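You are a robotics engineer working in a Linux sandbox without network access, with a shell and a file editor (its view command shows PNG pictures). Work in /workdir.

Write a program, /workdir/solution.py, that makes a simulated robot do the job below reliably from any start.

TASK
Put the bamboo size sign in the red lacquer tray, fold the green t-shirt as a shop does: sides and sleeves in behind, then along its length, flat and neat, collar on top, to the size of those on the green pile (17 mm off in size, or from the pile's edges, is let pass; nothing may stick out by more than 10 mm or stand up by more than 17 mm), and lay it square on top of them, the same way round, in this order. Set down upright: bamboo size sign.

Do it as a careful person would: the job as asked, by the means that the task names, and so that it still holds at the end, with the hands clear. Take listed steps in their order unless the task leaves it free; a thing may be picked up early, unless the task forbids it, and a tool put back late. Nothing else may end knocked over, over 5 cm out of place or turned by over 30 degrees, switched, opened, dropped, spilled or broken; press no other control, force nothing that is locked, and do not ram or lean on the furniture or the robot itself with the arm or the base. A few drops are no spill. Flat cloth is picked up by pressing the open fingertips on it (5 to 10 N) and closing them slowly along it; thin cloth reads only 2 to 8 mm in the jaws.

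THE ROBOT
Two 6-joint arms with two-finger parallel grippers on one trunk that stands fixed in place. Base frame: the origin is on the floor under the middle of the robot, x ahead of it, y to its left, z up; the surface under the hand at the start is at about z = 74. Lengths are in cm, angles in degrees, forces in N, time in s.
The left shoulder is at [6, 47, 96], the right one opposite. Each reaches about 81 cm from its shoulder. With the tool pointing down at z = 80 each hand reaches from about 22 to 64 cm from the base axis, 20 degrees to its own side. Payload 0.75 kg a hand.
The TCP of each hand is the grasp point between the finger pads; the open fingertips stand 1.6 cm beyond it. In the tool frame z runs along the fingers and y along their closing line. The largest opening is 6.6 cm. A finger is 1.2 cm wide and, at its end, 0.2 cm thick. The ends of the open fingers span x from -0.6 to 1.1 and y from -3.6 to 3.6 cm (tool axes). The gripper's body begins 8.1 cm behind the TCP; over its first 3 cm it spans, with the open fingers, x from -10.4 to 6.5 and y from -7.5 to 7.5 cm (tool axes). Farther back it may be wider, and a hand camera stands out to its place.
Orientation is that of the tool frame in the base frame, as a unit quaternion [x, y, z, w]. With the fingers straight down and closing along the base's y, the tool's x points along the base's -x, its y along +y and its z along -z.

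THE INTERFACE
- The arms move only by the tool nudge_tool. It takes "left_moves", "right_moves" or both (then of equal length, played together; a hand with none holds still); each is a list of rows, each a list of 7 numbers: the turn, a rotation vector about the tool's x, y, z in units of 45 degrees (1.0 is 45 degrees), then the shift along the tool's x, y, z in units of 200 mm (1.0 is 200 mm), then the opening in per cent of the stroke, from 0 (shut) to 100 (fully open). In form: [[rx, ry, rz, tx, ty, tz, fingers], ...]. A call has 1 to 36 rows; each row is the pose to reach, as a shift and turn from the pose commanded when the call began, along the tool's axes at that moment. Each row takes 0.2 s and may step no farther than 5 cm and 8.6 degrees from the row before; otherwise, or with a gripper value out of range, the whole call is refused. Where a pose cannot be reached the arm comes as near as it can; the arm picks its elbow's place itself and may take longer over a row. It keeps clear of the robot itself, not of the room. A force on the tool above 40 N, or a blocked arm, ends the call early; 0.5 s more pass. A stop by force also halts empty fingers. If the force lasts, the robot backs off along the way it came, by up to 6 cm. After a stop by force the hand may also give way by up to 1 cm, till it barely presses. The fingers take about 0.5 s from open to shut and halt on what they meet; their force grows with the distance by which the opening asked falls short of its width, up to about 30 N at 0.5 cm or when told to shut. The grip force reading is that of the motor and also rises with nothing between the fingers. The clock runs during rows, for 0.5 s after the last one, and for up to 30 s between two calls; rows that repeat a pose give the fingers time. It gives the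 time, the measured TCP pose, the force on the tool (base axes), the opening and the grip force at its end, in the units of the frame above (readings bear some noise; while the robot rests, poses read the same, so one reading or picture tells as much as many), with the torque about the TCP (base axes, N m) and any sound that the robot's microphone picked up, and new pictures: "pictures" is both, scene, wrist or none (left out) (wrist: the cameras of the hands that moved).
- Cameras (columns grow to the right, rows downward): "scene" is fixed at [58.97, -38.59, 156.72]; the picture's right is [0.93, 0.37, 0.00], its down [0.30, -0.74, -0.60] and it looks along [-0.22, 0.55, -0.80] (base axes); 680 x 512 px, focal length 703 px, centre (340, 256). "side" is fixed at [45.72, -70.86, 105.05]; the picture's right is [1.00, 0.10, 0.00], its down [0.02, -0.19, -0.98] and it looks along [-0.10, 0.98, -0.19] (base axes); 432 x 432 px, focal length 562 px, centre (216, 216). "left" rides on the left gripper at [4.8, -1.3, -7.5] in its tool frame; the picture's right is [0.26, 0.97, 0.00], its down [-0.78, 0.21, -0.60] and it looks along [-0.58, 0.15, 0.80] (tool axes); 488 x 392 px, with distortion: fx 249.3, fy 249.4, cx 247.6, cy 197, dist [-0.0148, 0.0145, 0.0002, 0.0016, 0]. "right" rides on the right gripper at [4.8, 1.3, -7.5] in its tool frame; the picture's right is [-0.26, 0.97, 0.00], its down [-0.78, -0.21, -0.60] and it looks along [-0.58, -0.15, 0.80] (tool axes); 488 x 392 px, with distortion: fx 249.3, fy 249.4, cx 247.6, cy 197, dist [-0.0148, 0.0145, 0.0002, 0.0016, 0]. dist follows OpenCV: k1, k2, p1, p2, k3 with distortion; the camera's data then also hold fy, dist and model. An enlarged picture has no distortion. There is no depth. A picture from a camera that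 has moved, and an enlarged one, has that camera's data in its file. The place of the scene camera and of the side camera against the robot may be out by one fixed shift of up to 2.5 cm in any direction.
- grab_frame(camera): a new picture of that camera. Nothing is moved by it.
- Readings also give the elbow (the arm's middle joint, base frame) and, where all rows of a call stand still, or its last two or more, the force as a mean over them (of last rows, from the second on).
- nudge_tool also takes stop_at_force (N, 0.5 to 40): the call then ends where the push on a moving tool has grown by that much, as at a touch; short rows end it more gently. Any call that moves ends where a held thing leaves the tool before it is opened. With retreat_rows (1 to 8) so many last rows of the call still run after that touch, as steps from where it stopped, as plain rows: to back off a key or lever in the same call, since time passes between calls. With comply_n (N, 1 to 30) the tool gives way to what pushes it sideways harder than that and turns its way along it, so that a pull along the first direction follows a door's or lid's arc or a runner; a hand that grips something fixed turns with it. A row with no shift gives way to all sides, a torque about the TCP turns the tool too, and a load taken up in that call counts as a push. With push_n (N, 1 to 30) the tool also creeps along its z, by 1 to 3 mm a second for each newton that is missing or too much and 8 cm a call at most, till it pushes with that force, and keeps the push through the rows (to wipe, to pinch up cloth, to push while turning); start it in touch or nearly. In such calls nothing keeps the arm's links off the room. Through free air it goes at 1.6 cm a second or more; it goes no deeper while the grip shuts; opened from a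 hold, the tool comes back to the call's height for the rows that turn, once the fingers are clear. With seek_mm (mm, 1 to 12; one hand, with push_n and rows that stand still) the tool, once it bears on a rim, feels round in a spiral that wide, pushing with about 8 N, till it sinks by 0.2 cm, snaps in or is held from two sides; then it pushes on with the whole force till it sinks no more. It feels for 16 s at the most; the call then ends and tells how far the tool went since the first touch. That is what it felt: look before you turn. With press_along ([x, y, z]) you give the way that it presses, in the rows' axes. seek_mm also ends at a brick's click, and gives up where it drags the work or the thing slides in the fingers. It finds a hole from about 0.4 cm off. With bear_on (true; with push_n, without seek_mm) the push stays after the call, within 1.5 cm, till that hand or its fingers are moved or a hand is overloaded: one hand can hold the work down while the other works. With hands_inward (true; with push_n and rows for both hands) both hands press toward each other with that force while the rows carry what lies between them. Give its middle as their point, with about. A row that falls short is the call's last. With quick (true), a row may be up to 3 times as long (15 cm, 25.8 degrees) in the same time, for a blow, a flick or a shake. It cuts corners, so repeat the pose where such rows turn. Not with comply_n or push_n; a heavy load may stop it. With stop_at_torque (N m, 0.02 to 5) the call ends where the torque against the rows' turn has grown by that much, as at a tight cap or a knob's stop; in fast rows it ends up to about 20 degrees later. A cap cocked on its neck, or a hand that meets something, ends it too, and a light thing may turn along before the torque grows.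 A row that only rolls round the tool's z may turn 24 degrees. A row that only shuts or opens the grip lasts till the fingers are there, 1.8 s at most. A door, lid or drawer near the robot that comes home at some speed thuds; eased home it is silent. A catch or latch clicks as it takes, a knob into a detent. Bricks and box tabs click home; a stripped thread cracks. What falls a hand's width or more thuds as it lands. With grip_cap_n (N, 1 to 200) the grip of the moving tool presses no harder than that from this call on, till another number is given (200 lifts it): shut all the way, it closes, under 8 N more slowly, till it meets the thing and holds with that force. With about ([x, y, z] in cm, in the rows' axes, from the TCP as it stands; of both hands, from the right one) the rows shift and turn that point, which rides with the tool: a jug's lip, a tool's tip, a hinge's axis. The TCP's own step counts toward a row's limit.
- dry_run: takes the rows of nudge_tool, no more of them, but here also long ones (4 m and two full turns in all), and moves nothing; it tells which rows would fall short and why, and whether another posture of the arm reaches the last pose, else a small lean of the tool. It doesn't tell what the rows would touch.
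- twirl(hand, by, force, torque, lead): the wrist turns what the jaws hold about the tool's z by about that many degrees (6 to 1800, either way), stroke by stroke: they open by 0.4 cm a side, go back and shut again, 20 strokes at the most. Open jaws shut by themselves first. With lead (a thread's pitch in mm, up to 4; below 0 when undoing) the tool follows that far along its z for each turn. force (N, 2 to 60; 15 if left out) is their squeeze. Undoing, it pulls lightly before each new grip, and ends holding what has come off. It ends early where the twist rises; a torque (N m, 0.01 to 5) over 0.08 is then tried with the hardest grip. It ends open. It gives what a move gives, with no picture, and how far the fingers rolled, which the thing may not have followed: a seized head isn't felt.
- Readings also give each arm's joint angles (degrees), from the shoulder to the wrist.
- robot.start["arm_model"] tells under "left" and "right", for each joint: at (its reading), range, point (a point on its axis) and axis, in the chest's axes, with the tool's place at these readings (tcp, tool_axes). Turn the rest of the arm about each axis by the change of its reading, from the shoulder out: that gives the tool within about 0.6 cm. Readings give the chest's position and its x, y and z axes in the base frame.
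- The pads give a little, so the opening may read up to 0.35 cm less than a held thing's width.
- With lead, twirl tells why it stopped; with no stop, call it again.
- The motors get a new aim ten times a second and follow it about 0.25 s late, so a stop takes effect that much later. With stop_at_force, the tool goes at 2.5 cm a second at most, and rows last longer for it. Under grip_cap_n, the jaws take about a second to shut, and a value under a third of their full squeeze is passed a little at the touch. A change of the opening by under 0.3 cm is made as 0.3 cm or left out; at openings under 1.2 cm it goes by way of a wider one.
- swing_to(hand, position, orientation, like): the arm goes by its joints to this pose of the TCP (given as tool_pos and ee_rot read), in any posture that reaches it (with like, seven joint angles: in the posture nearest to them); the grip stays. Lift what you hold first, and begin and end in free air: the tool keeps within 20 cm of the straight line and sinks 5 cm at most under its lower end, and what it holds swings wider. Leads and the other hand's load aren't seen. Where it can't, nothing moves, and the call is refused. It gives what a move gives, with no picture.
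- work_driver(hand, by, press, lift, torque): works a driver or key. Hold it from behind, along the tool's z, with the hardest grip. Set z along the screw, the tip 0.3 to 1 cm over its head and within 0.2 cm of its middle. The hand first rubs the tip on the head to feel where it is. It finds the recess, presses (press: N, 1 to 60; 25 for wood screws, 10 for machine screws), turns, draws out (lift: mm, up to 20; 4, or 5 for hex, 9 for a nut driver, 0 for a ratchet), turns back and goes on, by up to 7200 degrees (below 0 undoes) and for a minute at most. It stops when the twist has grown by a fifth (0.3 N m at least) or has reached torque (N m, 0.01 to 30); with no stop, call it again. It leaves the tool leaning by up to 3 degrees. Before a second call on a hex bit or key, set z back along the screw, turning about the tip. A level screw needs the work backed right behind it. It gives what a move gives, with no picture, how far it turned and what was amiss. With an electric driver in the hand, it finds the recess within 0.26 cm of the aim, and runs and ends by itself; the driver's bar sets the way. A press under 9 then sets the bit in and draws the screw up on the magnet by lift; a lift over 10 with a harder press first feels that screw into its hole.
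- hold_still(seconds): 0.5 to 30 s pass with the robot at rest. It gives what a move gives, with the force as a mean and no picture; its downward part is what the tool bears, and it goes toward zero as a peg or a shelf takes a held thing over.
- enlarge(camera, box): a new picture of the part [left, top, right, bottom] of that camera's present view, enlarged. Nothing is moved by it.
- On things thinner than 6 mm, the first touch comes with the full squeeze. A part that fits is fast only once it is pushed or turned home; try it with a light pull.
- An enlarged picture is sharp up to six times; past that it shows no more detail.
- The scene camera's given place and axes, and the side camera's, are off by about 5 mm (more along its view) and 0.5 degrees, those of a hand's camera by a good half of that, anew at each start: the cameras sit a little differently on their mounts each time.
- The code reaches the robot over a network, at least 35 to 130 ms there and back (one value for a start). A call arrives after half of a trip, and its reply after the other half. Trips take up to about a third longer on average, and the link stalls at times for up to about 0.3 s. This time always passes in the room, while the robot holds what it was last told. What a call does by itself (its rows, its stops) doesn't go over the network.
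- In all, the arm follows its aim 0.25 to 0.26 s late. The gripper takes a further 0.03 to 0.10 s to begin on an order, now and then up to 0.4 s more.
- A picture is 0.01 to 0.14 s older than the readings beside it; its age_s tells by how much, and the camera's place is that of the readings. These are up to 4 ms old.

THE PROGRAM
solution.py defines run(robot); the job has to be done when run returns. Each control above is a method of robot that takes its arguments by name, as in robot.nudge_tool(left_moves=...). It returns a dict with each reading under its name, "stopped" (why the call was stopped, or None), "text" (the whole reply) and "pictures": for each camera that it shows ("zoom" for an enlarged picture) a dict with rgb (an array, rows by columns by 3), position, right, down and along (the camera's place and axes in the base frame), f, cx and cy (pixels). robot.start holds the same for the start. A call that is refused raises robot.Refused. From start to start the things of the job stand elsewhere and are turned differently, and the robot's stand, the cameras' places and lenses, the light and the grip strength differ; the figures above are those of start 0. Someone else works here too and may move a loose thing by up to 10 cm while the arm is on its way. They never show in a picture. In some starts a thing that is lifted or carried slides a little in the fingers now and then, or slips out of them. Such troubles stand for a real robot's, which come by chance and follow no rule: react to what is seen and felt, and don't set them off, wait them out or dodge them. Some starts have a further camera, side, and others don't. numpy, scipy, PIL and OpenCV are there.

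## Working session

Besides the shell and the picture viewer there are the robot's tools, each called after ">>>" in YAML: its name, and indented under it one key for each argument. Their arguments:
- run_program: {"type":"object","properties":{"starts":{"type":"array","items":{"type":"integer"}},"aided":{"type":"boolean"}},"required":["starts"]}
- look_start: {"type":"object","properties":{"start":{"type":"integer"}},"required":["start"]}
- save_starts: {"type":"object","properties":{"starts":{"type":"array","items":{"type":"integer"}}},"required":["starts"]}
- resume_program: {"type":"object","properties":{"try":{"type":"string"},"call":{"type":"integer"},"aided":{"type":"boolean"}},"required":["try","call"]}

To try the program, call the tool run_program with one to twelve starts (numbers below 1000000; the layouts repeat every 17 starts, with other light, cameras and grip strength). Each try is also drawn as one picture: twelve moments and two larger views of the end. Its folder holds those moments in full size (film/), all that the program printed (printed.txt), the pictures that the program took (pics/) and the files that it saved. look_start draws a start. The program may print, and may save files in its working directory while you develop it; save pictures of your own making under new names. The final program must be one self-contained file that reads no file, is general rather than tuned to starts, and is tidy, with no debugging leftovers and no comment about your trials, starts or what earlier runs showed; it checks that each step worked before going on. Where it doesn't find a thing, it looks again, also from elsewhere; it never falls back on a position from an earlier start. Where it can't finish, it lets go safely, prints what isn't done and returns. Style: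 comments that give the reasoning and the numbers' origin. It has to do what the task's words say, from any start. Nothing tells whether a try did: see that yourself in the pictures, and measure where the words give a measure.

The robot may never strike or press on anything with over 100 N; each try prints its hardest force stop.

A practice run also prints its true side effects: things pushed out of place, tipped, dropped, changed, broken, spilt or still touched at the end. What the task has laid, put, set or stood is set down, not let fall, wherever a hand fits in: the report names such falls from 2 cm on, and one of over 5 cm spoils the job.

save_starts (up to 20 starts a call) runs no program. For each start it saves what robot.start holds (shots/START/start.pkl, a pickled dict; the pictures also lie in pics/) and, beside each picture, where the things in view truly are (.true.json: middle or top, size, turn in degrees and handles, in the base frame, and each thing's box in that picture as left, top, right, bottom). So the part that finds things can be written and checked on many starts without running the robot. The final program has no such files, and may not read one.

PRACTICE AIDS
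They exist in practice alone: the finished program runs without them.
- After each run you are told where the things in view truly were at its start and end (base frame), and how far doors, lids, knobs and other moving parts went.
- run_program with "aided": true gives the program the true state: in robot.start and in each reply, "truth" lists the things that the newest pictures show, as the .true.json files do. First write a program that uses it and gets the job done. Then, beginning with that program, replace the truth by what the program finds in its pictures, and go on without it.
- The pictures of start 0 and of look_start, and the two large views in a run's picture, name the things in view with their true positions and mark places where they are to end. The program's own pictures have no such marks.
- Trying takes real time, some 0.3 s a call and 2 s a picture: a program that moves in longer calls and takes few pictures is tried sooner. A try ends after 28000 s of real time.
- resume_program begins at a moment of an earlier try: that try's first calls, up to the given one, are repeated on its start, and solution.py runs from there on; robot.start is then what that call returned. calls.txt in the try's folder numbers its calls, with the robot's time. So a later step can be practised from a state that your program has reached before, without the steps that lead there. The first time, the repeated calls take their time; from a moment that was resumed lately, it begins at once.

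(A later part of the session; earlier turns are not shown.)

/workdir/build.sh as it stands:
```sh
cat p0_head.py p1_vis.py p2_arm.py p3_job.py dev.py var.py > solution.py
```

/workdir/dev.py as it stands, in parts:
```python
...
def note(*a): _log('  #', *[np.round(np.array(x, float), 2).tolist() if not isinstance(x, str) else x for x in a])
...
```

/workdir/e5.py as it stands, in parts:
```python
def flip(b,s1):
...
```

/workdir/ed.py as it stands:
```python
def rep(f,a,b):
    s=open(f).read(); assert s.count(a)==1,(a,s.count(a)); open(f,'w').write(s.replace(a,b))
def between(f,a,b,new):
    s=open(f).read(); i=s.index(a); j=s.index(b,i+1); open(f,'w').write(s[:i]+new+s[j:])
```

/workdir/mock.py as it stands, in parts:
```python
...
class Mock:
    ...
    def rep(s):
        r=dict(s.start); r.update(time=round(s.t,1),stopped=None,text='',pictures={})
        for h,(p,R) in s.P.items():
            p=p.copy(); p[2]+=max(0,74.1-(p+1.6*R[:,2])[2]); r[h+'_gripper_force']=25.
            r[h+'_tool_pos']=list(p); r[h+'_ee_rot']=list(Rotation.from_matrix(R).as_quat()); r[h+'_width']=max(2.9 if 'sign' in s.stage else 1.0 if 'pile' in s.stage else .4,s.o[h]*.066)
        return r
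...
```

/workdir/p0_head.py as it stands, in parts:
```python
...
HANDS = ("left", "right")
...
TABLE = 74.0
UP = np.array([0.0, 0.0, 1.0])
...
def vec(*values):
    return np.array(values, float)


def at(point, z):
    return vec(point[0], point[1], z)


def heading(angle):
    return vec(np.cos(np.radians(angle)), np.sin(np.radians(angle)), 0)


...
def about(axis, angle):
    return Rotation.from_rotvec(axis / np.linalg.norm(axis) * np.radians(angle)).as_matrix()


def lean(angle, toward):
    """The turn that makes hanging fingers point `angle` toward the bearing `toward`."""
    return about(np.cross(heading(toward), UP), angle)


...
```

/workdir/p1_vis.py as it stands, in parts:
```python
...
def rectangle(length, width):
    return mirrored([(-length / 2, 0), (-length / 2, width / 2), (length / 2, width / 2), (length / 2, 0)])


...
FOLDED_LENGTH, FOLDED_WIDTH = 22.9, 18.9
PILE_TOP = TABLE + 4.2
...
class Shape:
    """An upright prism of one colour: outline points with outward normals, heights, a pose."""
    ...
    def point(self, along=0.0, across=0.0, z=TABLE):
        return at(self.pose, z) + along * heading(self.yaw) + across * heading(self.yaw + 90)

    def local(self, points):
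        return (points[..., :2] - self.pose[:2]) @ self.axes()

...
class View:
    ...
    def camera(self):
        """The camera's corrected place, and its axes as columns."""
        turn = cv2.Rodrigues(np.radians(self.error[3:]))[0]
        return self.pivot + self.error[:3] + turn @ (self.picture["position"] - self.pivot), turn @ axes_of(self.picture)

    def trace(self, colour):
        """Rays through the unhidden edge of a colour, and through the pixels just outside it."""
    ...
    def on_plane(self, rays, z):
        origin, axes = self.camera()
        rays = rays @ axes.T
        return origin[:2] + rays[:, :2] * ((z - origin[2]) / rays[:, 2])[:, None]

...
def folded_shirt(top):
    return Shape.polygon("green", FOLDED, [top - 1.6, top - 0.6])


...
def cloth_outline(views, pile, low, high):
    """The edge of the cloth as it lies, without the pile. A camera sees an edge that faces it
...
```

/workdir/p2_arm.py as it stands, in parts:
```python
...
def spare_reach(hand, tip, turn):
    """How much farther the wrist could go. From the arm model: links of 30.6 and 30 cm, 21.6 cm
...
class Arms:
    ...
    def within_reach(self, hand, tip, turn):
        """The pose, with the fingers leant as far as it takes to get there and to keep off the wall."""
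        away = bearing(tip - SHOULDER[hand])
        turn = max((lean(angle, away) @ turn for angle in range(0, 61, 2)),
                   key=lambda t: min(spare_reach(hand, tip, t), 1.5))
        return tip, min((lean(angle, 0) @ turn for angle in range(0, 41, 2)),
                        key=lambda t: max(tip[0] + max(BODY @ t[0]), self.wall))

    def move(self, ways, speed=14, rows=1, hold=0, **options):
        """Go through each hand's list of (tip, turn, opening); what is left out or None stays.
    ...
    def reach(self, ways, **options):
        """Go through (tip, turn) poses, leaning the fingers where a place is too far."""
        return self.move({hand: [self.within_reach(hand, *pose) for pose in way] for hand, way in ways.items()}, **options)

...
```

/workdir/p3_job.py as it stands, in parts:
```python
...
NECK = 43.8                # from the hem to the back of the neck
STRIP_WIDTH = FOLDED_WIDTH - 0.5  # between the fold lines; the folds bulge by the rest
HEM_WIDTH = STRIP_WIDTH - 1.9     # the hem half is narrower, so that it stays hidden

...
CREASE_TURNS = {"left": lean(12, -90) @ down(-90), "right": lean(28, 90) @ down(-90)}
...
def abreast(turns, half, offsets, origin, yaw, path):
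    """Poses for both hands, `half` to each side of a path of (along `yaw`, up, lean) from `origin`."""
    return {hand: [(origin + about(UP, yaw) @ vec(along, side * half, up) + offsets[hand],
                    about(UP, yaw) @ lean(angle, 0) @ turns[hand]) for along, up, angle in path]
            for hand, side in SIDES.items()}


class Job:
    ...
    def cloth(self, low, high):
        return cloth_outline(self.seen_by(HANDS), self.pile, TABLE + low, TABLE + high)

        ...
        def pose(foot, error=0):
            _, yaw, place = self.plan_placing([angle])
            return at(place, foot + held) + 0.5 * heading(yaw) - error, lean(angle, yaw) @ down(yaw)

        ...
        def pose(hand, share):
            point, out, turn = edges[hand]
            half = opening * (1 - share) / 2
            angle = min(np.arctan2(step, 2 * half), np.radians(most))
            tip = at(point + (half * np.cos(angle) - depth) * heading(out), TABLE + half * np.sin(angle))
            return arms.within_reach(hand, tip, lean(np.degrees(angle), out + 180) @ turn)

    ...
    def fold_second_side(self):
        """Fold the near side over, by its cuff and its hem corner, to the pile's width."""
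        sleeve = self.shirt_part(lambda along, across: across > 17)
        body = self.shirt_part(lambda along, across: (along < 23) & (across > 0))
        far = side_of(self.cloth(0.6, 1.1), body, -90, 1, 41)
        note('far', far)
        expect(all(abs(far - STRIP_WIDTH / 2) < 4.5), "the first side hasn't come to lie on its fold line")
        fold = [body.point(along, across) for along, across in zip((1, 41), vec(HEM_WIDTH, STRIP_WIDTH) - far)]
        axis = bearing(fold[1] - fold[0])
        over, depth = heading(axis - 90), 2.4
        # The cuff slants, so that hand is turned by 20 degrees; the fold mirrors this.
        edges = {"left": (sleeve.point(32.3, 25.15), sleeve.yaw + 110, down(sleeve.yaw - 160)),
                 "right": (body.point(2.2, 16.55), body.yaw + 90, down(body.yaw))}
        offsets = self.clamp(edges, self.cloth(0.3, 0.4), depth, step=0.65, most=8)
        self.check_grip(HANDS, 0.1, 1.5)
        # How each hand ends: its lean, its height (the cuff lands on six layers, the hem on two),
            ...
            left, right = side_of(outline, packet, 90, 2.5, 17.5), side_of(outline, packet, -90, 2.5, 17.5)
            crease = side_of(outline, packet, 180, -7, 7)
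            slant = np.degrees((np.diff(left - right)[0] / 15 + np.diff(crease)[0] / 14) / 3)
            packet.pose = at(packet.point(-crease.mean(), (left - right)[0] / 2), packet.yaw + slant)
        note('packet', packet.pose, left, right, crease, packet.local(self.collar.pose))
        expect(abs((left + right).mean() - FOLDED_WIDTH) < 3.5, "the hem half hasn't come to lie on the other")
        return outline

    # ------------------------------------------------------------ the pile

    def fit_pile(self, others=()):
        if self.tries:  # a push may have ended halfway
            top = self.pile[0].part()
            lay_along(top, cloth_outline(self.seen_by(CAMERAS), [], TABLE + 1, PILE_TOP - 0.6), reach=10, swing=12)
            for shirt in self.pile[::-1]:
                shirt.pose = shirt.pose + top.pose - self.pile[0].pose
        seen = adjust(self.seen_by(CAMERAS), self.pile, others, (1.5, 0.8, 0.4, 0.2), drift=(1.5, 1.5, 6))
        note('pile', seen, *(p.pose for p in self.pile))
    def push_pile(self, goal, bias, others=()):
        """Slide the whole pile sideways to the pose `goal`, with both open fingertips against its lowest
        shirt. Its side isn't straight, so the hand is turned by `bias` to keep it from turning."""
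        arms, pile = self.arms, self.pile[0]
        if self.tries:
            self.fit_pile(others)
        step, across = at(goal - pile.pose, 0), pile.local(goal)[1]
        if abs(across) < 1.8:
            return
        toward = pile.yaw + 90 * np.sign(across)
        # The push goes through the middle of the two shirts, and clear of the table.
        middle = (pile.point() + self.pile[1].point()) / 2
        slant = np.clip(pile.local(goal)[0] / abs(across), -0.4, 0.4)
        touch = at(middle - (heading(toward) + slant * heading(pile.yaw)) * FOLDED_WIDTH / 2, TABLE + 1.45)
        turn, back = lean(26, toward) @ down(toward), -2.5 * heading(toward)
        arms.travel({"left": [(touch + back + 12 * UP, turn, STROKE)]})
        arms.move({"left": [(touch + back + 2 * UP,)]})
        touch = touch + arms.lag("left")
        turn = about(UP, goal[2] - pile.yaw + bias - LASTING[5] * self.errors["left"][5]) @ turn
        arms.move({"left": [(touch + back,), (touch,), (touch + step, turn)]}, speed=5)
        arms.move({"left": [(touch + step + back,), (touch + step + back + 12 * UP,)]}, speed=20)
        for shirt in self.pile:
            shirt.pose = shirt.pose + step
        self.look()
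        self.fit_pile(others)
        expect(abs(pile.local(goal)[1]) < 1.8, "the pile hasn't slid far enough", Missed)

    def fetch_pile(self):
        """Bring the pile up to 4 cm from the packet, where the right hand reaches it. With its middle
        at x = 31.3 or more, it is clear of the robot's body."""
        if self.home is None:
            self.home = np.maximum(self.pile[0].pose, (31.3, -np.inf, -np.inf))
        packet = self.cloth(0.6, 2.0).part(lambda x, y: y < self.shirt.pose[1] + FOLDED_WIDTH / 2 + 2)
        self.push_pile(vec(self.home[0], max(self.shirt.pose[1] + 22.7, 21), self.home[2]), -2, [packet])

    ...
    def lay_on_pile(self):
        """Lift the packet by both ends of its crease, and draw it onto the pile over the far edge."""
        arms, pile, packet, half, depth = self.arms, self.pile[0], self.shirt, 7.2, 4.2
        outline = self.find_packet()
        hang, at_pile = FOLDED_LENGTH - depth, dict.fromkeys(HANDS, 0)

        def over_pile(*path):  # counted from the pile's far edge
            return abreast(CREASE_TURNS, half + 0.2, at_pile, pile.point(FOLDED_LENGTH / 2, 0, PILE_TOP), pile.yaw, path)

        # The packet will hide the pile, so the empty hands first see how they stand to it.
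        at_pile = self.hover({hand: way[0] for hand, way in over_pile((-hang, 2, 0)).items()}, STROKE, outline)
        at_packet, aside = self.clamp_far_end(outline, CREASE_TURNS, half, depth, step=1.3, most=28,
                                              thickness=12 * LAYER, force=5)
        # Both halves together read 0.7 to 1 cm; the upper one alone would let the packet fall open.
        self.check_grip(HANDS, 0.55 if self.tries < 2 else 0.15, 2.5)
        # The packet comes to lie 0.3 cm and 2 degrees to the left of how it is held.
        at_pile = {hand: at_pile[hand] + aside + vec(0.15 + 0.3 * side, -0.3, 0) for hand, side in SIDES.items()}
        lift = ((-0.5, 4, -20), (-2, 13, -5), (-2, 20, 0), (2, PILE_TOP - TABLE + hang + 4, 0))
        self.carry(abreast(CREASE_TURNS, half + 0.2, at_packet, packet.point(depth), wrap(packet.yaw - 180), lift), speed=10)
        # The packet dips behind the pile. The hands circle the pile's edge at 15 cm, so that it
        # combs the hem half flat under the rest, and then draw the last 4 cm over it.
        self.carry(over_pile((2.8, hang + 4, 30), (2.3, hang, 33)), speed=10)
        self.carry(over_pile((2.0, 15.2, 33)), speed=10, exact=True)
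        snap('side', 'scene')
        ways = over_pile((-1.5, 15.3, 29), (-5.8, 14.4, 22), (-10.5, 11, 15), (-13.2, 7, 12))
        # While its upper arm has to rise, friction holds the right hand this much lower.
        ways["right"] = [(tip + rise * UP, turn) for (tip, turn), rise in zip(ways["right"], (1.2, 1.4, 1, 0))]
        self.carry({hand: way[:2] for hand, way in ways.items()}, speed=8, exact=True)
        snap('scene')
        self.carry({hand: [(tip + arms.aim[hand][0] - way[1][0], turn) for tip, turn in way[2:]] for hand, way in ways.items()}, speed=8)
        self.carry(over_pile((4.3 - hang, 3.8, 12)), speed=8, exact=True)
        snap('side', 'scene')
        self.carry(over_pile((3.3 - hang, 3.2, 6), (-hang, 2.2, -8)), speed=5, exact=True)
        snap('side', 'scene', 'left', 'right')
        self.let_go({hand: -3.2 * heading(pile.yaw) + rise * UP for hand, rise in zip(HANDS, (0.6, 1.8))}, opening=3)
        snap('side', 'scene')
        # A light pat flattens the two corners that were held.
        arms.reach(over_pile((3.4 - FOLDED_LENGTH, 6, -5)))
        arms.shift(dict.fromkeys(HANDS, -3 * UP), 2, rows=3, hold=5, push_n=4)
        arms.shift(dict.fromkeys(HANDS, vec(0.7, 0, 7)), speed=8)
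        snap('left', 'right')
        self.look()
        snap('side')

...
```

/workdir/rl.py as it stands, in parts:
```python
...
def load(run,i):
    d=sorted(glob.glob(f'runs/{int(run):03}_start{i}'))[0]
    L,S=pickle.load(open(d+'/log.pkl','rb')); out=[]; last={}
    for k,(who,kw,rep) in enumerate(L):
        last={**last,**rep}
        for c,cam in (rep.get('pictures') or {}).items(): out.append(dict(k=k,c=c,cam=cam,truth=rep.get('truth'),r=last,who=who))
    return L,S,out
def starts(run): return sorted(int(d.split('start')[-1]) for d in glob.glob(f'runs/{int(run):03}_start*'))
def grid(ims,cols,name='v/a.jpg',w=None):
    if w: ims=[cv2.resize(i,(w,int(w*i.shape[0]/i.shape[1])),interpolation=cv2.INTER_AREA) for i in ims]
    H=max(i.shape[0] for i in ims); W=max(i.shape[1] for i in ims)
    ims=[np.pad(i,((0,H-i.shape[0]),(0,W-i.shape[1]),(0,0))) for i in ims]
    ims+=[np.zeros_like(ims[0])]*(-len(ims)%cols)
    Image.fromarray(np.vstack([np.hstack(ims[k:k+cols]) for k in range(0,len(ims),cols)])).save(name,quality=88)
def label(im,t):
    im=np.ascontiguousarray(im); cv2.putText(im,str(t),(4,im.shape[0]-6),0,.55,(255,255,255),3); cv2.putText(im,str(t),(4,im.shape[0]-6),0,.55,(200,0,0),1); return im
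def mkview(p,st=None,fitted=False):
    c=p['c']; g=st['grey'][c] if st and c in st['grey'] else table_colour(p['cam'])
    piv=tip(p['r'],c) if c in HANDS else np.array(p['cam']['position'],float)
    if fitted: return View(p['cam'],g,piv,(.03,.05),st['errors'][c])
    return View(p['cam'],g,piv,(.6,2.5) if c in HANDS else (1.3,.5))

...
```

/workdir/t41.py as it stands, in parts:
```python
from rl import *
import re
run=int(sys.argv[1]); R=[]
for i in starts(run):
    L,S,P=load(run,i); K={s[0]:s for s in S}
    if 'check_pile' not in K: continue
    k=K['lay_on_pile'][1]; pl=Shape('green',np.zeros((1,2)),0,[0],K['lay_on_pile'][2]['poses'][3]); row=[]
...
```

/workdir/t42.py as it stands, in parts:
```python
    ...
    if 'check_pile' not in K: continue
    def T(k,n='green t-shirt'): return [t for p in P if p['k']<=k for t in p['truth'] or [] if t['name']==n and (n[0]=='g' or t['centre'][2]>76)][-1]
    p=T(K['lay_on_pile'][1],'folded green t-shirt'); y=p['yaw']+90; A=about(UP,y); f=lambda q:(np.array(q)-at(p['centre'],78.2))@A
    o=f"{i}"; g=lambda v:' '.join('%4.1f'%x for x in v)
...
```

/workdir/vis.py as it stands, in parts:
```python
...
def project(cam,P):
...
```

```bash
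cd /workdir; cat runs/020_start514/printed.txt; ls runs/020_start514/film; tail -2 runs/020_start514/calls.txt | cut -c1-200; cat > endtruth.py <<'EOF'
# start: (pile top x,y,yaw), neck, hem corners, middle   (copied from the replies of unaided runs)
E={511:((33.6,29.3,-94),(44.1,28.5,78.3),((42.2,31.2),(40.7,25.0)),(32.4,30.0)),
512:((32.2,35.0,-81),(43.6,37.6,78.0),((38.6,41.5),(39.4,32.6)),(31.1,35.7)),
513:((33.8,32.3,-92),(44.2,32.9,78.3),((42.2,33.5),(41.1,27.3)),(32.5,32.1)),
514:((33.9,30.6,-90),(44.5,31.1,78.5),((43.4,33.5),(42.4,24.9)),(33.2,30.5)),
516:((33.6,31.5,-85),(42.2,32.3,78.6),((42.1,38.1),(40.8,28.1)),(31.0,31.9)),
517:((34.1,31.0,-101),(43.5,28.4,78.3),((43.3,31.9),(40.6,25.7)),(32.4,31.5)),
518:((30.3,31.6,-89),(40.9,30.5,78.3),((39.2,35.9),(39.0,29.1)),(29.3,31.6)),
519:((33.6,29.5,-93),(43.3,28.3,78.3),((43.0,34.4),(41.4,24.5)),(32.1,30.2)),
520:((38.0,29.7,-83),(52.2,30.4,75.1),((50.6,34.1),(51.3,27.8)),(42.7,30.0)),
521:((33.0,29.9,-93),(42.8,28.8,78.5),((43.2,35.5),(41.2,25.4)),(31.4,30.3)),
522:((38.8,30.5,-90),(48.7,29.0,78.5),((47.1,31.5),(47.3,26.1)),(37.6,30.3)),
526:((39.3,31.0,-96),(47.8,29.8,78.9),((48.4,33.0),(46.0,26.7)),(36.9,31.3)),
}
EOF
cat > endu.py <<'EOF'
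"""python3 endu.py RUN cols cams [starts] : last views rectified in the true pile frame (unaided runs; truth from endtruth.py)"""
from rl import *
from endtruth import E
run=int(sys.argv[1]); ims=[]; s=float(os.environ.get('S',14)); Z=float(os.environ.get('Z',79.5))
for i in list(map(int,sys.argv[4:])) or starts(run):
    L,S,P=load(run,i); st=S[1][2]; pl=Shape('green',np.zeros((1,2)),0,[0],vec(*E[i][0])+(0,0,90))
    print(i,'neck',pl.local(vec(*E[i][1])).round(1),'hem',*pl.local(np.array(E[i][2])).round(1),'mid',pl.local(vec(*E[i][3])).round(1))
    for c in sys.argv[3].split(','):
        p=[p for p in P if 'look' in p['who'] and p['c']==c][-1]
        v=mkview(p,st,True); o,ax=v.camera(); cam={**v.picture,'position':o,'right':ax[:,0],'down':ax[:,1],'along':ax[:,2]}
        A,B=np.meshgrid(np.arange(15,-15,-1/s),np.arange(13,-13,-1/s),indexing='ij'); y=pl.yaw
        uv=(project(cam,at(pl.pose,Z)+A[...,None]*heading(y)+B[...,None]*heading(y+90))-.5).astype(np.float32)
        im=cv2.remap(cam['rgb'],uv[...,0],uv[...,1],cv2.INTER_CUBIC); g=np.median(im[100:-100,100:-100,1]); im=np.clip((im-.3*g)*170/(.7*g),0,255).astype(np.uint8)
        cv2.rectangle(im,(int((13-9.45)*s),int((15-11.45)*s)),(int((13+9.45)*s),int((15+11.45)*s)),(255,0,0),1)
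        ims.append(label(im,f'{i} {c}'))
grid(ims,int(sys.argv[2]))
EOF
python3 endu.py 20 4 left; python3 t41.py 20 | tail -14
```

```text
Trying again: a hand has met something.
00_0s.png
01_20s.png
02_34s.png
03_57s.png
04_76s.png
05_97s.png
06_114s.png
07_131s.png
08_151s.png
09_175s.png
10_186s.png
11_209s.png
182 208.8 s grab_frame
183 208.9 s grab_frame
511 neck [10.5 -0.1] hem [8.4 2.5] [ 7.4 -3.8] mid [-1.2  0.6]
512 neck [11.7  0.8] hem [7.3 5.4] [ 6.7 -3.5] mid [-1.   0.9]
513 neck [10.4  1. ] hem [8.4 1.5] [ 7.5 -4.7] mid [-1.3 -0.2]
514 neck [10.6  0.5] hem [9.5 2.9] [ 8.5 -5.7] mid [-0.7 -0.1]
516 neck [8.6 0. ] hem [9.  5.8] [ 6.9 -4. ] mid [-2.6  0.6]
517 neck [ 9.7 -0.8] hem [8.9 2.6] [ 7.4 -4. ] mid [-1.8  0.2]
518 neck [10.6 -1.3] hem [9.  4.1] [ 8.7 -2.7] mid [-1.  0.]
519 neck [ 9.7 -0.7] hem [9.1 5.4] [ 8.1 -4.6] mid [-1.5  0.6]
520 neck [14.2 -1. ] hem [13.   2.8] [13.  -3.5] mid [ 4.7 -0.3]
521 neck [ 9.8 -0.6] hem [9.9 6.1] [ 8.4 -4.1] mid [-1.6  0.3]
522 neck [ 9.9 -1.5] hem [8.3 1. ] [ 8.5 -4.4] mid [-1.2 -0.2]
526 neck [ 8.6 -0.3] hem [8.8 2.9] [ 7.1 -3.6] mid [-2.4  0. ]
[[ 11.5 -15.2  -1.5  11.5 -27.6  -1.8  36.  -18.7  -2.8 -21.6   2.7   6.5   6.6   3.3   5.8   6.6  11.9  16.1   6.   21. ]
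 [ 12.9 -15.   21.   13.  -28.6  21.3  31.4   2.3  -1.6   3.5   2.6   6.9   1.6   3.2   6.4   1.8  12.7  10.5   6.3  14.3]
 [ 13.6   6.5  17.5  12.9  -7.2  17.4  43.2  34.2  -9.4  38.1   1.9   0.8   1.1   1.5   0.8   0.9   8.4   2.7   4.6   2.8]
 [ 13.1   6.8  15.5  12.8  -6.8  15.1  42.3  34.   -8.9  37.7   2.1   0.7   0.7   1.6   0.8   0.5   7.9   2.8   4.3   2.7]
 [  6.2   7.3  13.7   5.7  -6.6  13.9  34.6  23.1  -4.7  25.2   0.5   0.5   0.6   0.4   0.8   0.5   6.6   2.5   4.2   3.6]
 [ -0.7   7.2   7.3  -1.2  -6.7   7.5  29.   13.1  -2.5  13.9   0.9   0.5   0.7   1.6   0.8   1.1   5.    3.9   4.4   5.4]
 [ -2.1   7.1   4.4  -2.5  -6.8   4.8  28.7  12.9  -2.5  13.6   1.1   0.5   1.4   1.8   0.8   1.9   4.3   3.7   4.4   5. ]
 [ -6.7   7.    2.5  -6.9  -6.8   2.8  29.4  -3.   -2.6  -4.6   2.    0.5   1.6   2.8   0.8   2.1   3.9   8.    4.5  10.1]
 [ -6.7   7.    2.4  -6.8  -6.9   2.7  29.3  -3.1  -2.6  -4.7   2.    0.5   1.6   2.9   0.9   2.1   3.8   8.1   4.5  10. ]
 [ -9.5   7.3   2.7  -9.8  -7.1   3.1  28.2  -3.5  -2.7  -5.    1.9   0.6   1.5   3.    0.9   2.6   4.1   8.2   4.7  10.2]
 [ -9.6   7.3   9.3  -9.7  -7.1   9.5  27.8  -3.8  -2.5  -5.2   1.9   0.6   1.4   3.    0.9   2.6   4.    8.3   4.5  10.1]
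 [ -7.3   6.7   6.3  -7.9  -7.2   6.5  28.6  -1.3  -2.6  -2.6   1.1   0.8   2.2   2.4   1.1   3.3   3.3   7.2   4.4   8.8]
 [ -7.    6.5   2.2  -7.5  -6.4   1.9  28.8  -1.   -2.8  -2.4   1.2   0.9   2.1   2.5   1.    3.8   3.5   7.1   4.3   8.8]
 [ -7.2   6.6   8.4  -7.5  -6.6   6.4  28.   -1.4  -2.5  -2.5   1.2   0.8   2.1   2.6   0.9   3.9   4.8   7.6   4.4   9.2]]
```

View /workdir/v/a.jpg

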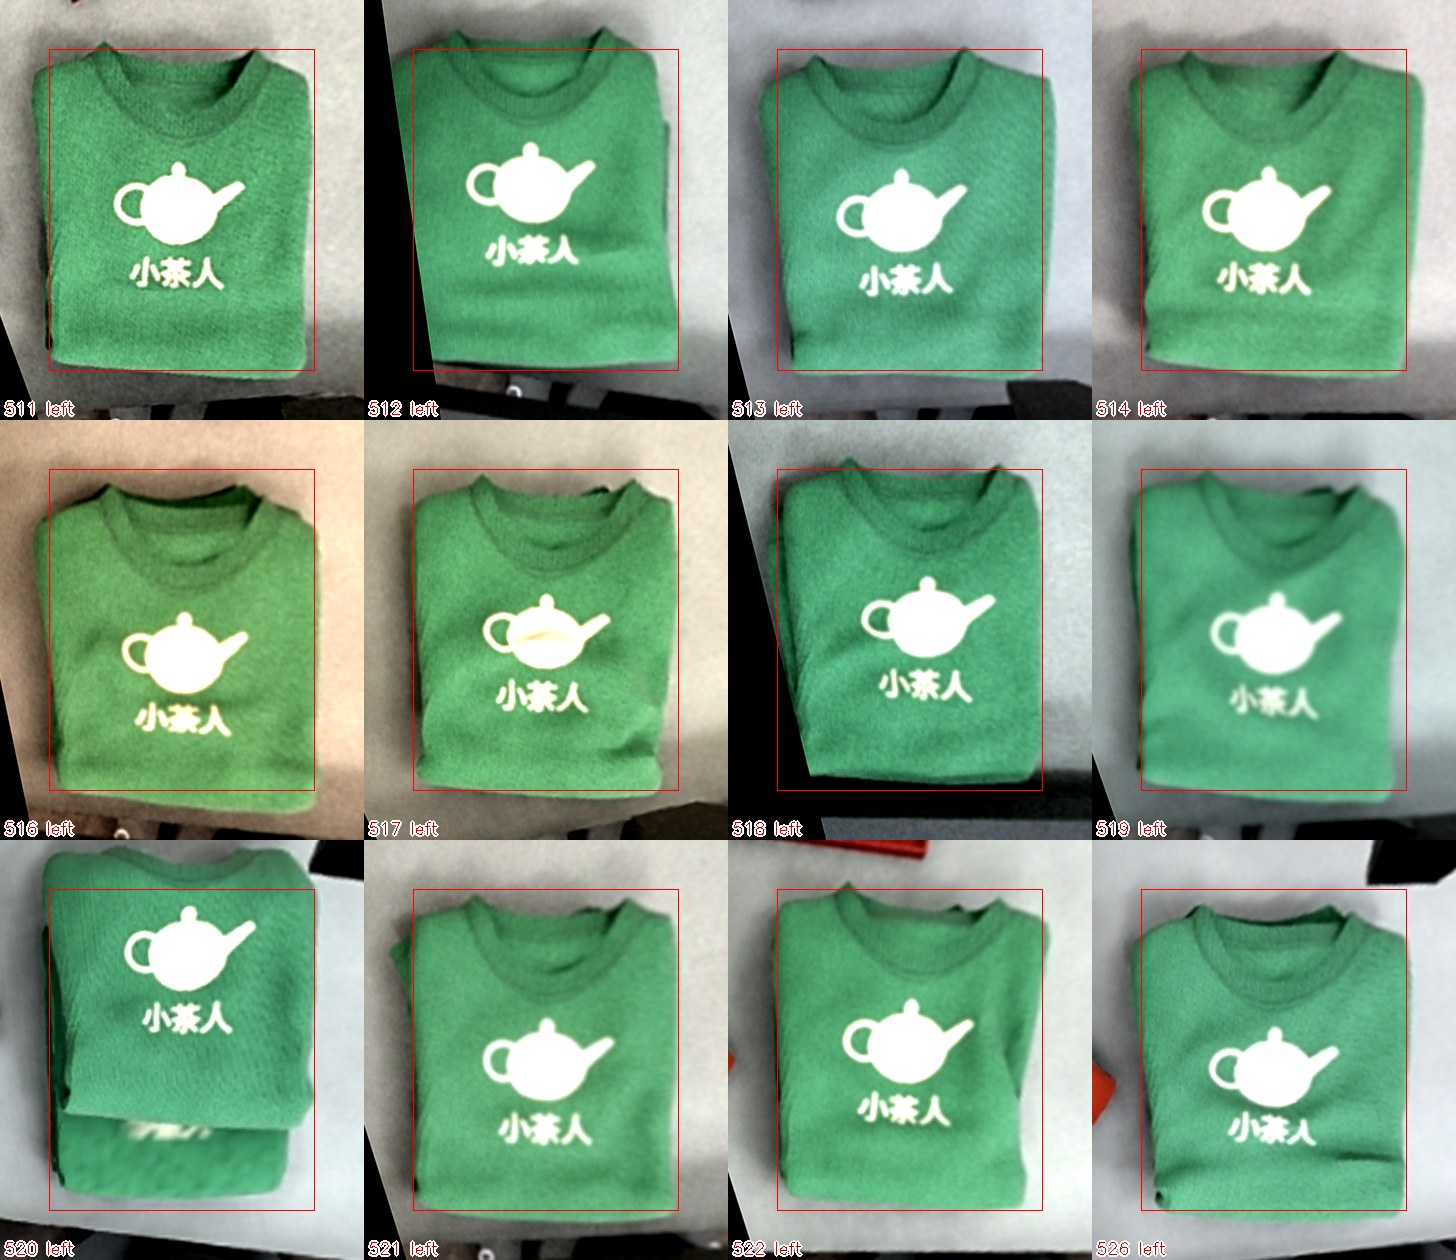

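```bash
cd /workdir && for d in runs/020_*; do echo ${d#runs/020_start} far $(grep '# far' $d/log.txt | cut -c8-) strip $(grep '# strip' $d/log.txt | cut -d']' -f2) pk $(grep '# packet' $d/log.txt | head -1| cut -d']' -f2,3,5); done; cat > t45.py <<'EOF'
"""strip after turning, packet, and final, side by side"""
from rl import *
import re
run=int(sys.argv[1]); ims=[]; s=11
def rect(p,st,pose,Z,a0,a1):
    v=mkview(p,st,True); o,ax=v.camera(); cam={**v.picture,'position':o,'right':ax[:,0],'down':ax[:,1],'along':ax[:,2]}
    A,B=np.meshgrid(np.arange(a1,a0,-1/s),np.arange(12.5,-12.5,-1/s),indexing='ij'); y=pose[2]
    uv=(project(cam,at(pose,Z)+A[...,None]*heading(y)+B[...,None]*heading(y+90))-.5).astype(np.float32)
    im=cv2.remap(cam['rgb'],uv[...,0],uv[...,1],cv2.INTER_CUBIC); g=np.median(im[100:-100,80:-80,1]); im=np.clip((im-.45*g)*170/(.55*g),0,255).astype(np.uint8)
    for b in(-9.45,9.45): cv2.line(im,(int((12.5+b)*s),0),(int((12.5+b)*s),999),(255,0,0),1)
    return im
for i in map(int,sys.argv[2:]):
    L,S,P=load(run,i); st=S[1][2]; K={s[0]:s for s in S}
    last=lambda name,c:[p for p in P if p['k']<=K[name][1] and 'look' in p['who'] and p['c']==c][-1]
    ims.append(label(np.vstack([rect(last('turn_strip','left'),st,K['turn_strip'][2]['poses'][0],74.8,14,47),rect(last('fetch_pile','left'),st,K['fetch_pile'][2]['poses'][0],75.2,-2,25),rect([p for p in P if p['c']=='left'][-1],st,eval(re.findall(r'# pile \[.*?\] (\[.*?\])',open(f'runs/{run:03}_start{i}/log.txt').read())[-1]),79.5,-14,15)[:,::-1]]),i))
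grid(ims,6)
EOF
python3 t45.py 20 513 514 516 518 517 512
```

```text
511 far [7.45, 9.16] strip [17.23, 18.02 [17.23, 18.02 [16.16, 17.73 [16.16, 17.73 pk [8.93, 8.53] [9.05, 9.43] [21.41, -0.48
512 far [7.22, 9.38] strip [16.7, 18.65 [16.7, 18.65 [17.11, 18.17 [17.11, 18.17 pk [9.19, 9.02] [9.12, 9.29] [21.97, 0.4
513 far [7.18, 8.74] strip [16.15, 18.99 [16.15, 18.99 [15.48, 19.11 [15.48, 19.11 pk [9.08, 9.31] [8.86, 9.53] [20.92, 0.54
514 far [7.39, 8.52] strip [16.44, 18.88 [16.44, 18.88 [16.67, 18.88 [16.67, 18.88 pk [9.27, 9.24] [9.13, 9.28] [21.11, 0.41
516 far [7.26, 9.26] strip [17.07, 18.4 [17.07, 18.4 [16.92, 18.35 [16.92, 18.35 pk [9.46, 8.61] [9.3, 9.34] [20.39, -0.17
517 far [8.14, 9.06] strip [16.5, 17.93 [16.5, 17.93 [16.15, 17.93 [16.15, 17.93 pk [8.92, 8.4] [8.74, 9.05] [20.98, 0.31
518 far [7.31, 9.36] strip [16.2, 17.67 [16.2, 17.67 [15.85, 17.52 [15.85, 17.52 pk [8.88, 8.77] [8.85, 9.04] [20.86, -0.08
519 far [7.13, 9.65] strip [17.56, 17.61 [17.56, 17.61 [17.15, 17.45 [17.15, 17.45 pk [9.0, 8.72] [9.06, 9.15] [21.49, 0.11
520 far [8.36, 8.58] strip [16.4, 17.92 [16.4, 17.92 [15.76, 17.85 [15.76, 17.85 pk [8.71, 8.69] [8.75, 9.13] [21.34, 0.17
521 far [6.85, 9.77] strip [16.68, 18.24 [16.68, 18.24 [16.49, 18.09 [16.49, 18.09 pk [9.02, 8.56] [9.17, 9.06] [21.01, -0.06
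522 far [7.01, 9.53] strip [17.13, 17.93 [17.13, 17.93 [16.58, 17.35 [16.58, 17.35 pk [9.07, 8.84] [8.97, 9.04] [20.74, 0.45
526 far [7.39, 8.67] strip [16.75, 18.14 [16.75, 18.14 [16.04, 18.07 [16.04, 18.07 pk [9.19, 8.39] [8.86, 8.93] [21.13, 0.96
```

View /workdir/v/a.jpg

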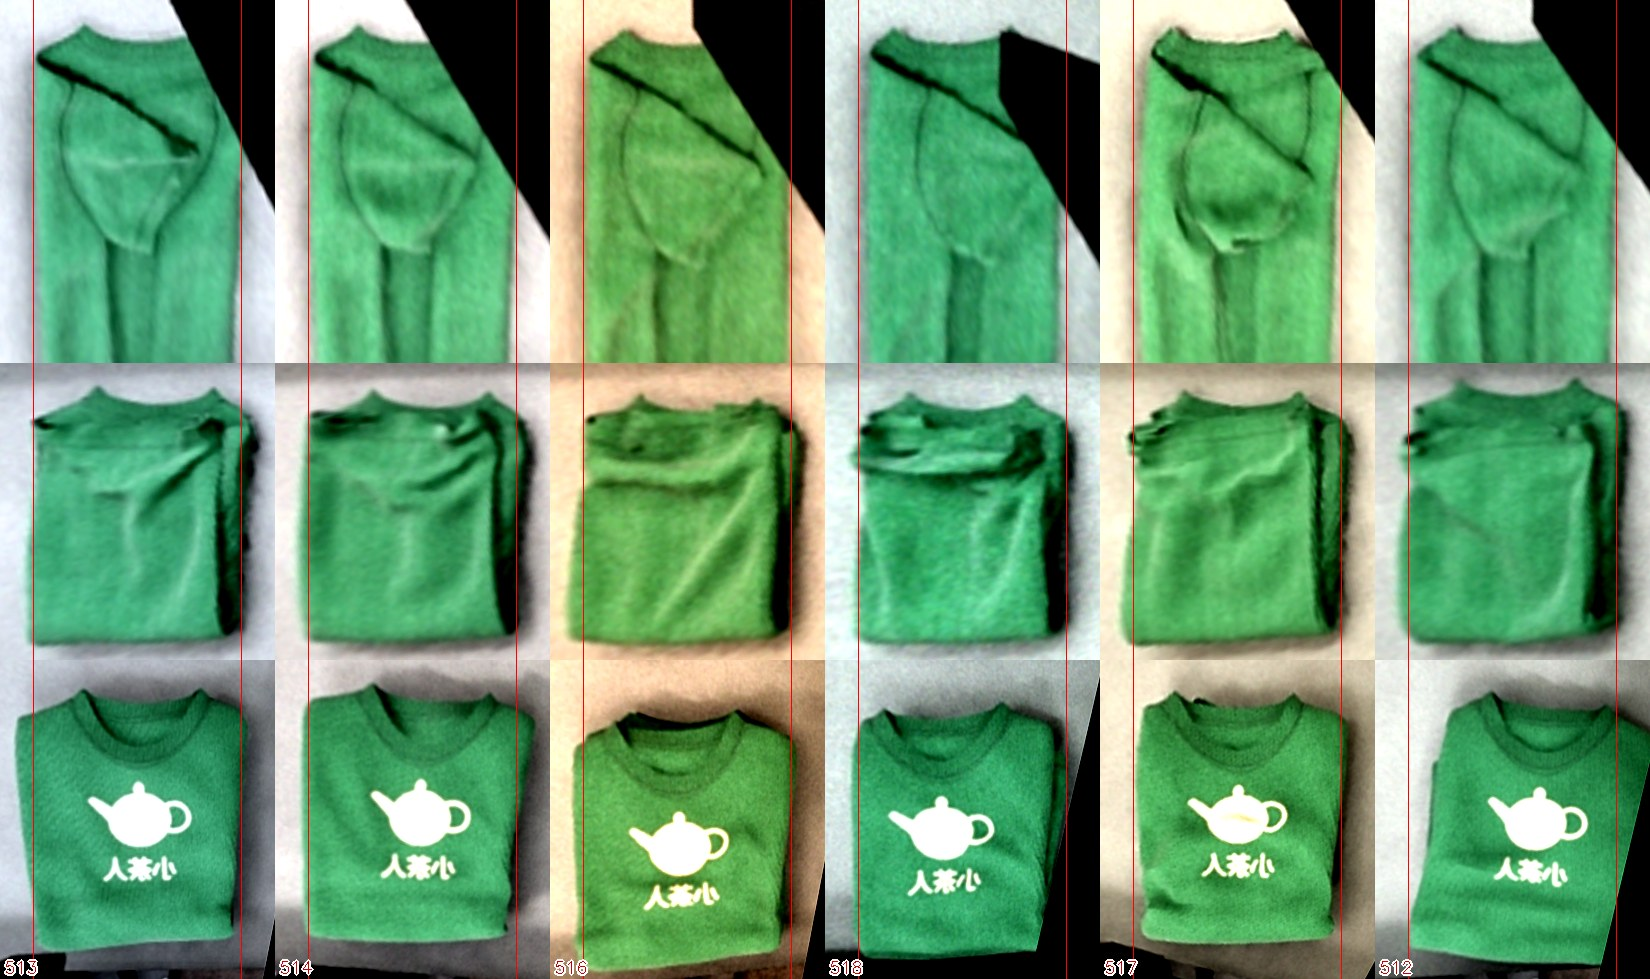

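```bash
cd /workdir && cat > t46.py <<'EOF'
from rl import *
from endtruth import E
import re
np.set_printoptions(suppress=True,linewidth=200,precision=2)
def final(run,i,L,S,P):
    if i in E: pl=vec(*E[i][0])+(0,0,90); neck=vec(*E[i][1])
    else:
        T=[t for p in P for t in p['truth'] or []]
        p=[t for t in T if t['name']=='folded green t-shirt' and t['centre'][2]>76][-1]; pl=at(p['centre'],p['yaw']+90); neck=vec(*[t for t in T if t['name']=='green t-shirt'][-1]['neck'])
    pl=Shape('green',np.zeros((1,2)),0,[0],pl); v=mkview([p for p in P if 'look' in p['who'] and p['c']=='left'][-1],S[1][2],True)
    q=pl.local(v.on_plane(v.trace('green')[0],79.5)); q=q[(abs(q)<15).all(1)]
    return pl.local(neck),q
R=[]
for run in map(int,sys.argv[1:]):
  for i in starts(run):
    if i==520: continue
    L,S,P=load(run,i); K={s[0]:s for s in S}; txt=open(f'runs/{run:03}_start{i}/log.txt').read()
    N=lambda n:[[np.array(eval(x)) for x in re.findall(r'\[.*?\]',l)] for l in txt.split('\n') if l.startswith('  # '+n)]
    neck,q=final(run,i,L,S,P)
    near=np.median(q[(abs(q[:,1])<6)&(q[:,0]<0),0]); sh=q[q[:,0]>3,1]; cr=q[q[:,0]<-4,1]
    # fresh collar fit
    views=lambda name:[mkview([p for p in P if p['k']<=K[name][1] and 'look' in p['who'] and p['c']==c][-1],S[1][2],True) for c in HANDS]
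    def piles(name):
        o=[folded_shirt(PILE_TOP),folded_shirt(PILE_TOP-2.1)]
        for s,p in zip(o,K[name][2]['poses'][3:]): s.pose=p
        return o
    pk=Shape('green',np.zeros((1,2)),0,[0],N('packet')[0][0]); o=cloth_outline(views('fetch_pile'),piles('fetch_pile'),74.4,74.8); l=pk.local(o.points)
    tips=np.mean([np.percentile(l[(abs(l[:,1]-s*5.2)<2)&(l[:,0]>15),0],90) for s in(1,-1)])
    g=N('grips')[-1]
    R.append([i,neck[0],near,neck[1],np.ptp(sh),np.ptp(cr),N('packet')[0][4][0],tips,(g[0][0]+g[1][0])/2,N('far')[0][0][1],N('strip')[0][1][1],N('strip')[-1][1][1],(sh.max()+sh.min())/2,(cr.max()+cr.min())/2,run])
R=np.array(R); names='start neck near necky Wsh Wcr len tips depth far strip0 strip1 ysh ycr run'.split(); print(names); print(R.round(1))
for r in set(R[:,-1]): print(R[R[:,-1]==r].mean(0)); R[R[:,-1]==r]-=R[R[:,-1]==r].mean(0)
print(R.std(0))
def reg(y,*x):
    X=R[:,[names.index(k) for k in x]]; Y=R[:,names.index(y)]; c=np.linalg.lstsq(X,Y,rcond=None)[0]; print(y,x,c,Y.std().round(2),'->',(Y-X@c).std().round(2))
for y in('neck','near'): reg(y,'len'); reg(y,'tips'); reg(y,'len','tips')
reg('strip1','far'); reg('Wsh','far'); reg('Wsh','strip0'); reg('Wsh','strip0','far')
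EOF
python3 t46.py 19 20
```

```text
['start', 'neck', 'near', 'necky', 'Wsh', 'Wcr', 'len', 'tips', 'depth', 'far', 'strip0', 'strip1', 'ysh', 'ycr', 'run']
[[408.   10.2 -12.1   0.1  19.6  18.3  20.7  22.1   4.3   9.4  18.3  17.9   0.8   0.7  19. ]
 [409.   11.  -11.3   1.1  19.7  17.2  22.1  22.8   4.3   9.3  18.3  18.2   1.2  -0.2  19. ]
 [410.    9.9 -10.5  -2.4  18.8  17.1  22.2  21.7   4.6   9.4  17.7  17.9  -0.2  -0.3  19. ]
 [411.   10.  -11.5  -0.9  19.   18.   21.   22.    4.4   9.8  17.9  18.4   1.    0.3  19. ]
 [412.    8.7 -12.2   1.8  19.3  19.   21.   22.1   4.3   8.5  19.2  18.9   1.3   0.5  19. ]
 [413.    9.8 -12.5   0.9  19.3  18.7  21.4  22.1   4.3   9.   18.2  18.1   0.6  -0.6  19. ]
 [416.    9.6 -12.1  -3.4  20.5   5.5  21.7  22.    4.5   9.4  17.3  17.1  -0.6  -7.2  19. ]
 [418.    9.8 -11.5  -2.5  20.1  19.4  20.7  21.8   4.4   9.1  17.8  18.    0.1  -0.3  19. ]
 [420.    9.5 -12.1  -1.7  19.8  17.8  20.5  21.8   4.3   9.4  17.7  17.4   0.7   0.   19. ]
 [422.    8.9 -12.7  -0.8  18.4  18.4  21.3  22.1   4.2   9.2  18.   18.1   0.6  -0.2  19. ]
 [423.    8.8   nan  -0.4  18.7  18.7  21.2  21.7   4.2   9.   18.6  18.5   0.4   0.   19. ]
 [424.   10.5 -12.1   0.7  20.3  19.6  22.1  22.3   4.5   8.9  18.9  19.    1.2   0.5  19. ]
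 [511.   10.5 -11.3  -0.1  20.1  18.7  21.4  22.5   4.5   9.2  18.   17.7   0.7   0.5  20. ]
 [512.   11.7 -11.    0.8  19.6  17.1  22.   23.1   4.6   9.4  18.6  18.2   1.   -0.9  20. ]
 [513.   10.4 -11.7   1.   21.2  19.   20.9  22.4   4.3   8.7  19.   19.1   0.3  -0.4  20. ]
 [514.   10.6 -11.7   0.5  21.1  19.2  21.1  22.1   4.2   8.5  18.9  18.9  -0.2  -0.2  20. ]
 [516.    8.6 -12.4   0.   20.1  19.   20.4  21.3   4.4   9.3  18.4  18.4   0.5  -0.1  20. ]
 [517.    9.7 -11.9  -0.8  19.1  18.   21.   22.1   3.8   9.1  17.9  17.9   0.2   0.3  20. ]
 [518.   10.6   nan  -1.3  19.7   0.3  20.9  21.8   4.1   9.4  17.7  17.5   0.5  -9.3  20. ]
 [519.    9.7 -12.1  -0.7  19.8  18.4  21.5  21.9   4.3   9.6  17.6  17.4   0.5   0.6  20. ]
 [521.    9.8 -12.2  -0.6  20.5  18.9  21.   21.5   4.3   9.8  18.2  18.1   0.9   0.2  20. ]
 [522.    9.9 -11.1  -1.5  19.8  17.7  20.7  21.8   4.1   9.5  17.9  17.4   0.    0.6  20. ]
 [526.    8.6 -12.2  -0.3  20.   18.3  21.1  21.5   4.3   8.7  18.1  18.1   0.3  -0.2  20. ]]
[415.5    9.73    nan  -0.63  19.45  17.31  21.32  22.05   4.35   9.2   18.15  18.12   0.59  -0.57  19.  ]
[517.18  10.02    nan  -0.26  20.08  16.78  21.09  22.02   4.27   9.19  18.22  18.06   0.42  -0.81  20.  ]
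[5.02 0.75  nan 1.24 0.62 4.49 0.49 0.39 0.16 0.35 0.48 0.52 0.47 2.38 0.  ]
neck ('len',) [0.76] 0.75 -> 0.65
neck ('tips',) [1.45] 0.75 -> 0.49
neck ('len', 'tips') [0.2  1.32] 0.75 -> 0.48
near ('len',) [nan] nan -> nan
near ('tips',) [nan] nan -> nan
near ('len', 'tips') [nan nan] nan -> nan
strip1 ('far',) [-0.92] 0.52 -> 0.41
Wsh ('far',) [-0.42] 0.62 -> 0.6
Wsh ('strip0',) [0.25] 0.62 -> 0.61
Wsh ('strip0', 'far') [ 0.09 -0.34] 0.62 -> 0.6
numpy/_core/fromnumeric.py:3860: RuntimeWarning: Mean of empty slice.
  return _methods._mean(a, axis=axis, dtype=dtype,
numpy/_core/_methods.py:144: RuntimeWarning: invalid value encountered in scalar divide
  ret = ret.dtype.type(ret / rcount)
```

```bash
cd /workdir && cat > e11.py <<'EOF'
from ed import *
f='p2_arm.py'
rep(f,'''        turn = max((lean(angle, away) @ turn for angle in range(0, 61, 2)),
                   key=lambda t: min(spare_reach(hand, tip, t), 1.5))''','''        # Fingers that dip by less than 25 degrees would line up with the forearm, and the wrist would flip.
        turn = max((lean(angle, away) @ turn for angle in range(0, 61, 2)),
                   key=lambda t: (t[2, 2] < -0.42, min(spare_reach(hand, tip, t), 1.5)))''')
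f='p3_job.py'
rep(f,'''STRIP_WIDTH = FOLDED_WIDTH - 0.5  # between the fold lines; the folds bulge by the rest
HEM_WIDTH = STRIP_WIDTH - 1.9 ''','''STRIP_WIDTH = FOLDED_WIDTH - 1.1  # between the fold lines; face up, the folds spread by the rest
HEM_WIDTH = STRIP_WIDTH - 1.3 ''')
rep(f,'''        fold = [body.point(along, across)''','''        far[1] -= np.clip(0.7 * (far[1] - STRIP_WIDTH / 2), -0.5, 0.5)  # this much is only the sleeve's bulge
        fold = [body.point(along, across)''')
rep(f,'''        touch = at(middle - (heading(toward) + slant * heading(pile.yaw)) * FOLDED_WIDTH / 2, TABLE + 1.45)
''','''        lever = -(heading(toward) + slant * heading(pile.yaw)) * FOLDED_WIDTH / 2
        touch = at(middle + lever, TABLE + (1.45 if across > 0 else 0.95))  # going left, the arm runs 0.5 cm lower
''')
rep(f,'''        arms.move({"left": [(touch + back,), (touch,), (touch + step, turn)]}, speed=5)
        arms.move({"left": [(touch + step + back,), (touch + step + back + 12 * UP,)]}, speed=20)
        for shirt in self.pile:
            shirt.pose = shirt.pose + step
''','''        # The hand rises a little, or it would press the pile onto the table.
        end = touch + at(step, 0.25) + about(UP, step[2]) @ lever - lever
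        arms.move({"left": [(touch + back,), (touch,), (end, turn)]}, speed=5)
        arms.move({"left": [(end + back,), (end + back + 12 * UP,)]}, speed=20)
        for shirt in self.pile:
            shirt.pose = shirt.pose + step
''')
rep(f,'step, across = at(goal - pile.pose, 0), pile.local(goal)[1]','step, across = goal - pile.pose, pile.local(goal)[1]')
rep(f,'about(UP, goal[2] - pile.yaw + bias','about(UP, step[2] + bias')
rep(f,'''        self.push_pile(vec(self.home[0], max(self.shirt.pose[1] + 22.7, 21), self.home[2]), -2, [packet])''',
'''        nearer = np.clip(self.home[0] - 34, 0, 2.8)  # the table's edge is 4 cm away
        self.push_pile(vec(self.home[0] - nearer, max(self.shirt.pose[1] + 22.7, 21), 0), 0, [packet])''')
rep(f,'''        hang, at_pile = FOLDED_LENGTH - depth, dict.fromkeys(HANDS, 0)
''','''        hang, at_pile = self.packet_length() - depth, dict.fromkeys(HANDS, 0)
        # Over the pile, the right wrist is near the end of its roll and can't follow a turn to the right.
        turns = {**CREASE_TURNS, "right": about(UP, max(-pile.yaw - 1, 0)) @ CREASE_TURNS["right"]}
''')
rep(f,'return abreast(CREASE_TURNS, half + 0.2, at_pile','return abreast(turns, half + 0.2, at_pile')
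rep(f,'over_pile((2.0, 15.2, 33))','over_pile((2.0, hang - 3.5, 33))')
rep(f,'ways = over_pile((-1.5, 15.3, 29), (-5.8, 14.4, 22), (-10.5, 11, 15), (-13.2, 7, 12))','''ways = over_pile(*[(*(hang - 3.4) * heading(angle)[:2], pitch) for angle, pitch in ((96, 29), (112, 22), (134, 15), (152, 12))])''')
rep(f,'arms.reach(over_pile((3.4 - FOLDED_LENGTH, 6, -5)))','arms.reach(over_pile((-hang - 0.8, 6, -5)))')
rep(f,'''    # ------------------------------------------------------------ the pile
''','''    def packet_length(self):
        """From the crease to the collar's two tips, 5.2 cm to each side; hanging adds 0.9 cm."""
        along, across = self.shirt.local(self.cloth(0.4, 0.8).points).T
        tips = [along[(abs(across - 5.2 * side) < 2) & (abs(along - 22) < 3)] for side in (1, -1)]
        lengths = [np.percentile(tip, 90) + 0.9 if len(tip) else FOLDED_LENGTH for tip in tips]
        note('length', lengths)
        return np.clip(np.mean(lengths), FOLDED_LENGTH - 1, FOLDED_LENGTH + 1)

    # ------------------------------------------------------------ the pile
''')
EOF
python3 e11.py; sh build.sh; python3 mock.py q 0 8 10 12; cp p3_job.py old/p3_job_021.py
```

```text
0 sim time 175 {'move_sign l wall': 1.3, 'turn_strip l platform': 1.7, 'fold_in_half l table': 0.9, 'fold_in_half l platform': 1.7, 'fold_in_half r table': 1.5, 'lay_on_pile hands': 1.7, 'lay_on_pile l pile': 1.1}
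8 sim time 175 {'turn_shirt l platform': 1.1, 'turn_shirt r platform': 1.3, 'turn_strip l platform': 1.7, 'fold_in_half l table': 0.9, 'fold_in_half r table': 1.5, 'fetch_pile l pile': 1.8, 'lay_on_pile hands': 1.7, 'lay_on_pile l jump': 1.8, 'lay_on_pile l pile': 1.7}
10 sim time 174 {'fold_in_half l table': 0.9, 'fold_in_half l pile': 0.5, 'fold_in_half r table': 1.5, 'lay_on_pile hands': 1.7, 'lay_on_pile l pile': 0.7}
12 sim time 174 {'fold_in_half l table': 0.9, 'fold_in_half l pile': -0.2, 'fold_in_half r table': 1.5, 'lay_on_pile hands': 1.7, 'lay_on_pile l pile': 0.7}
```

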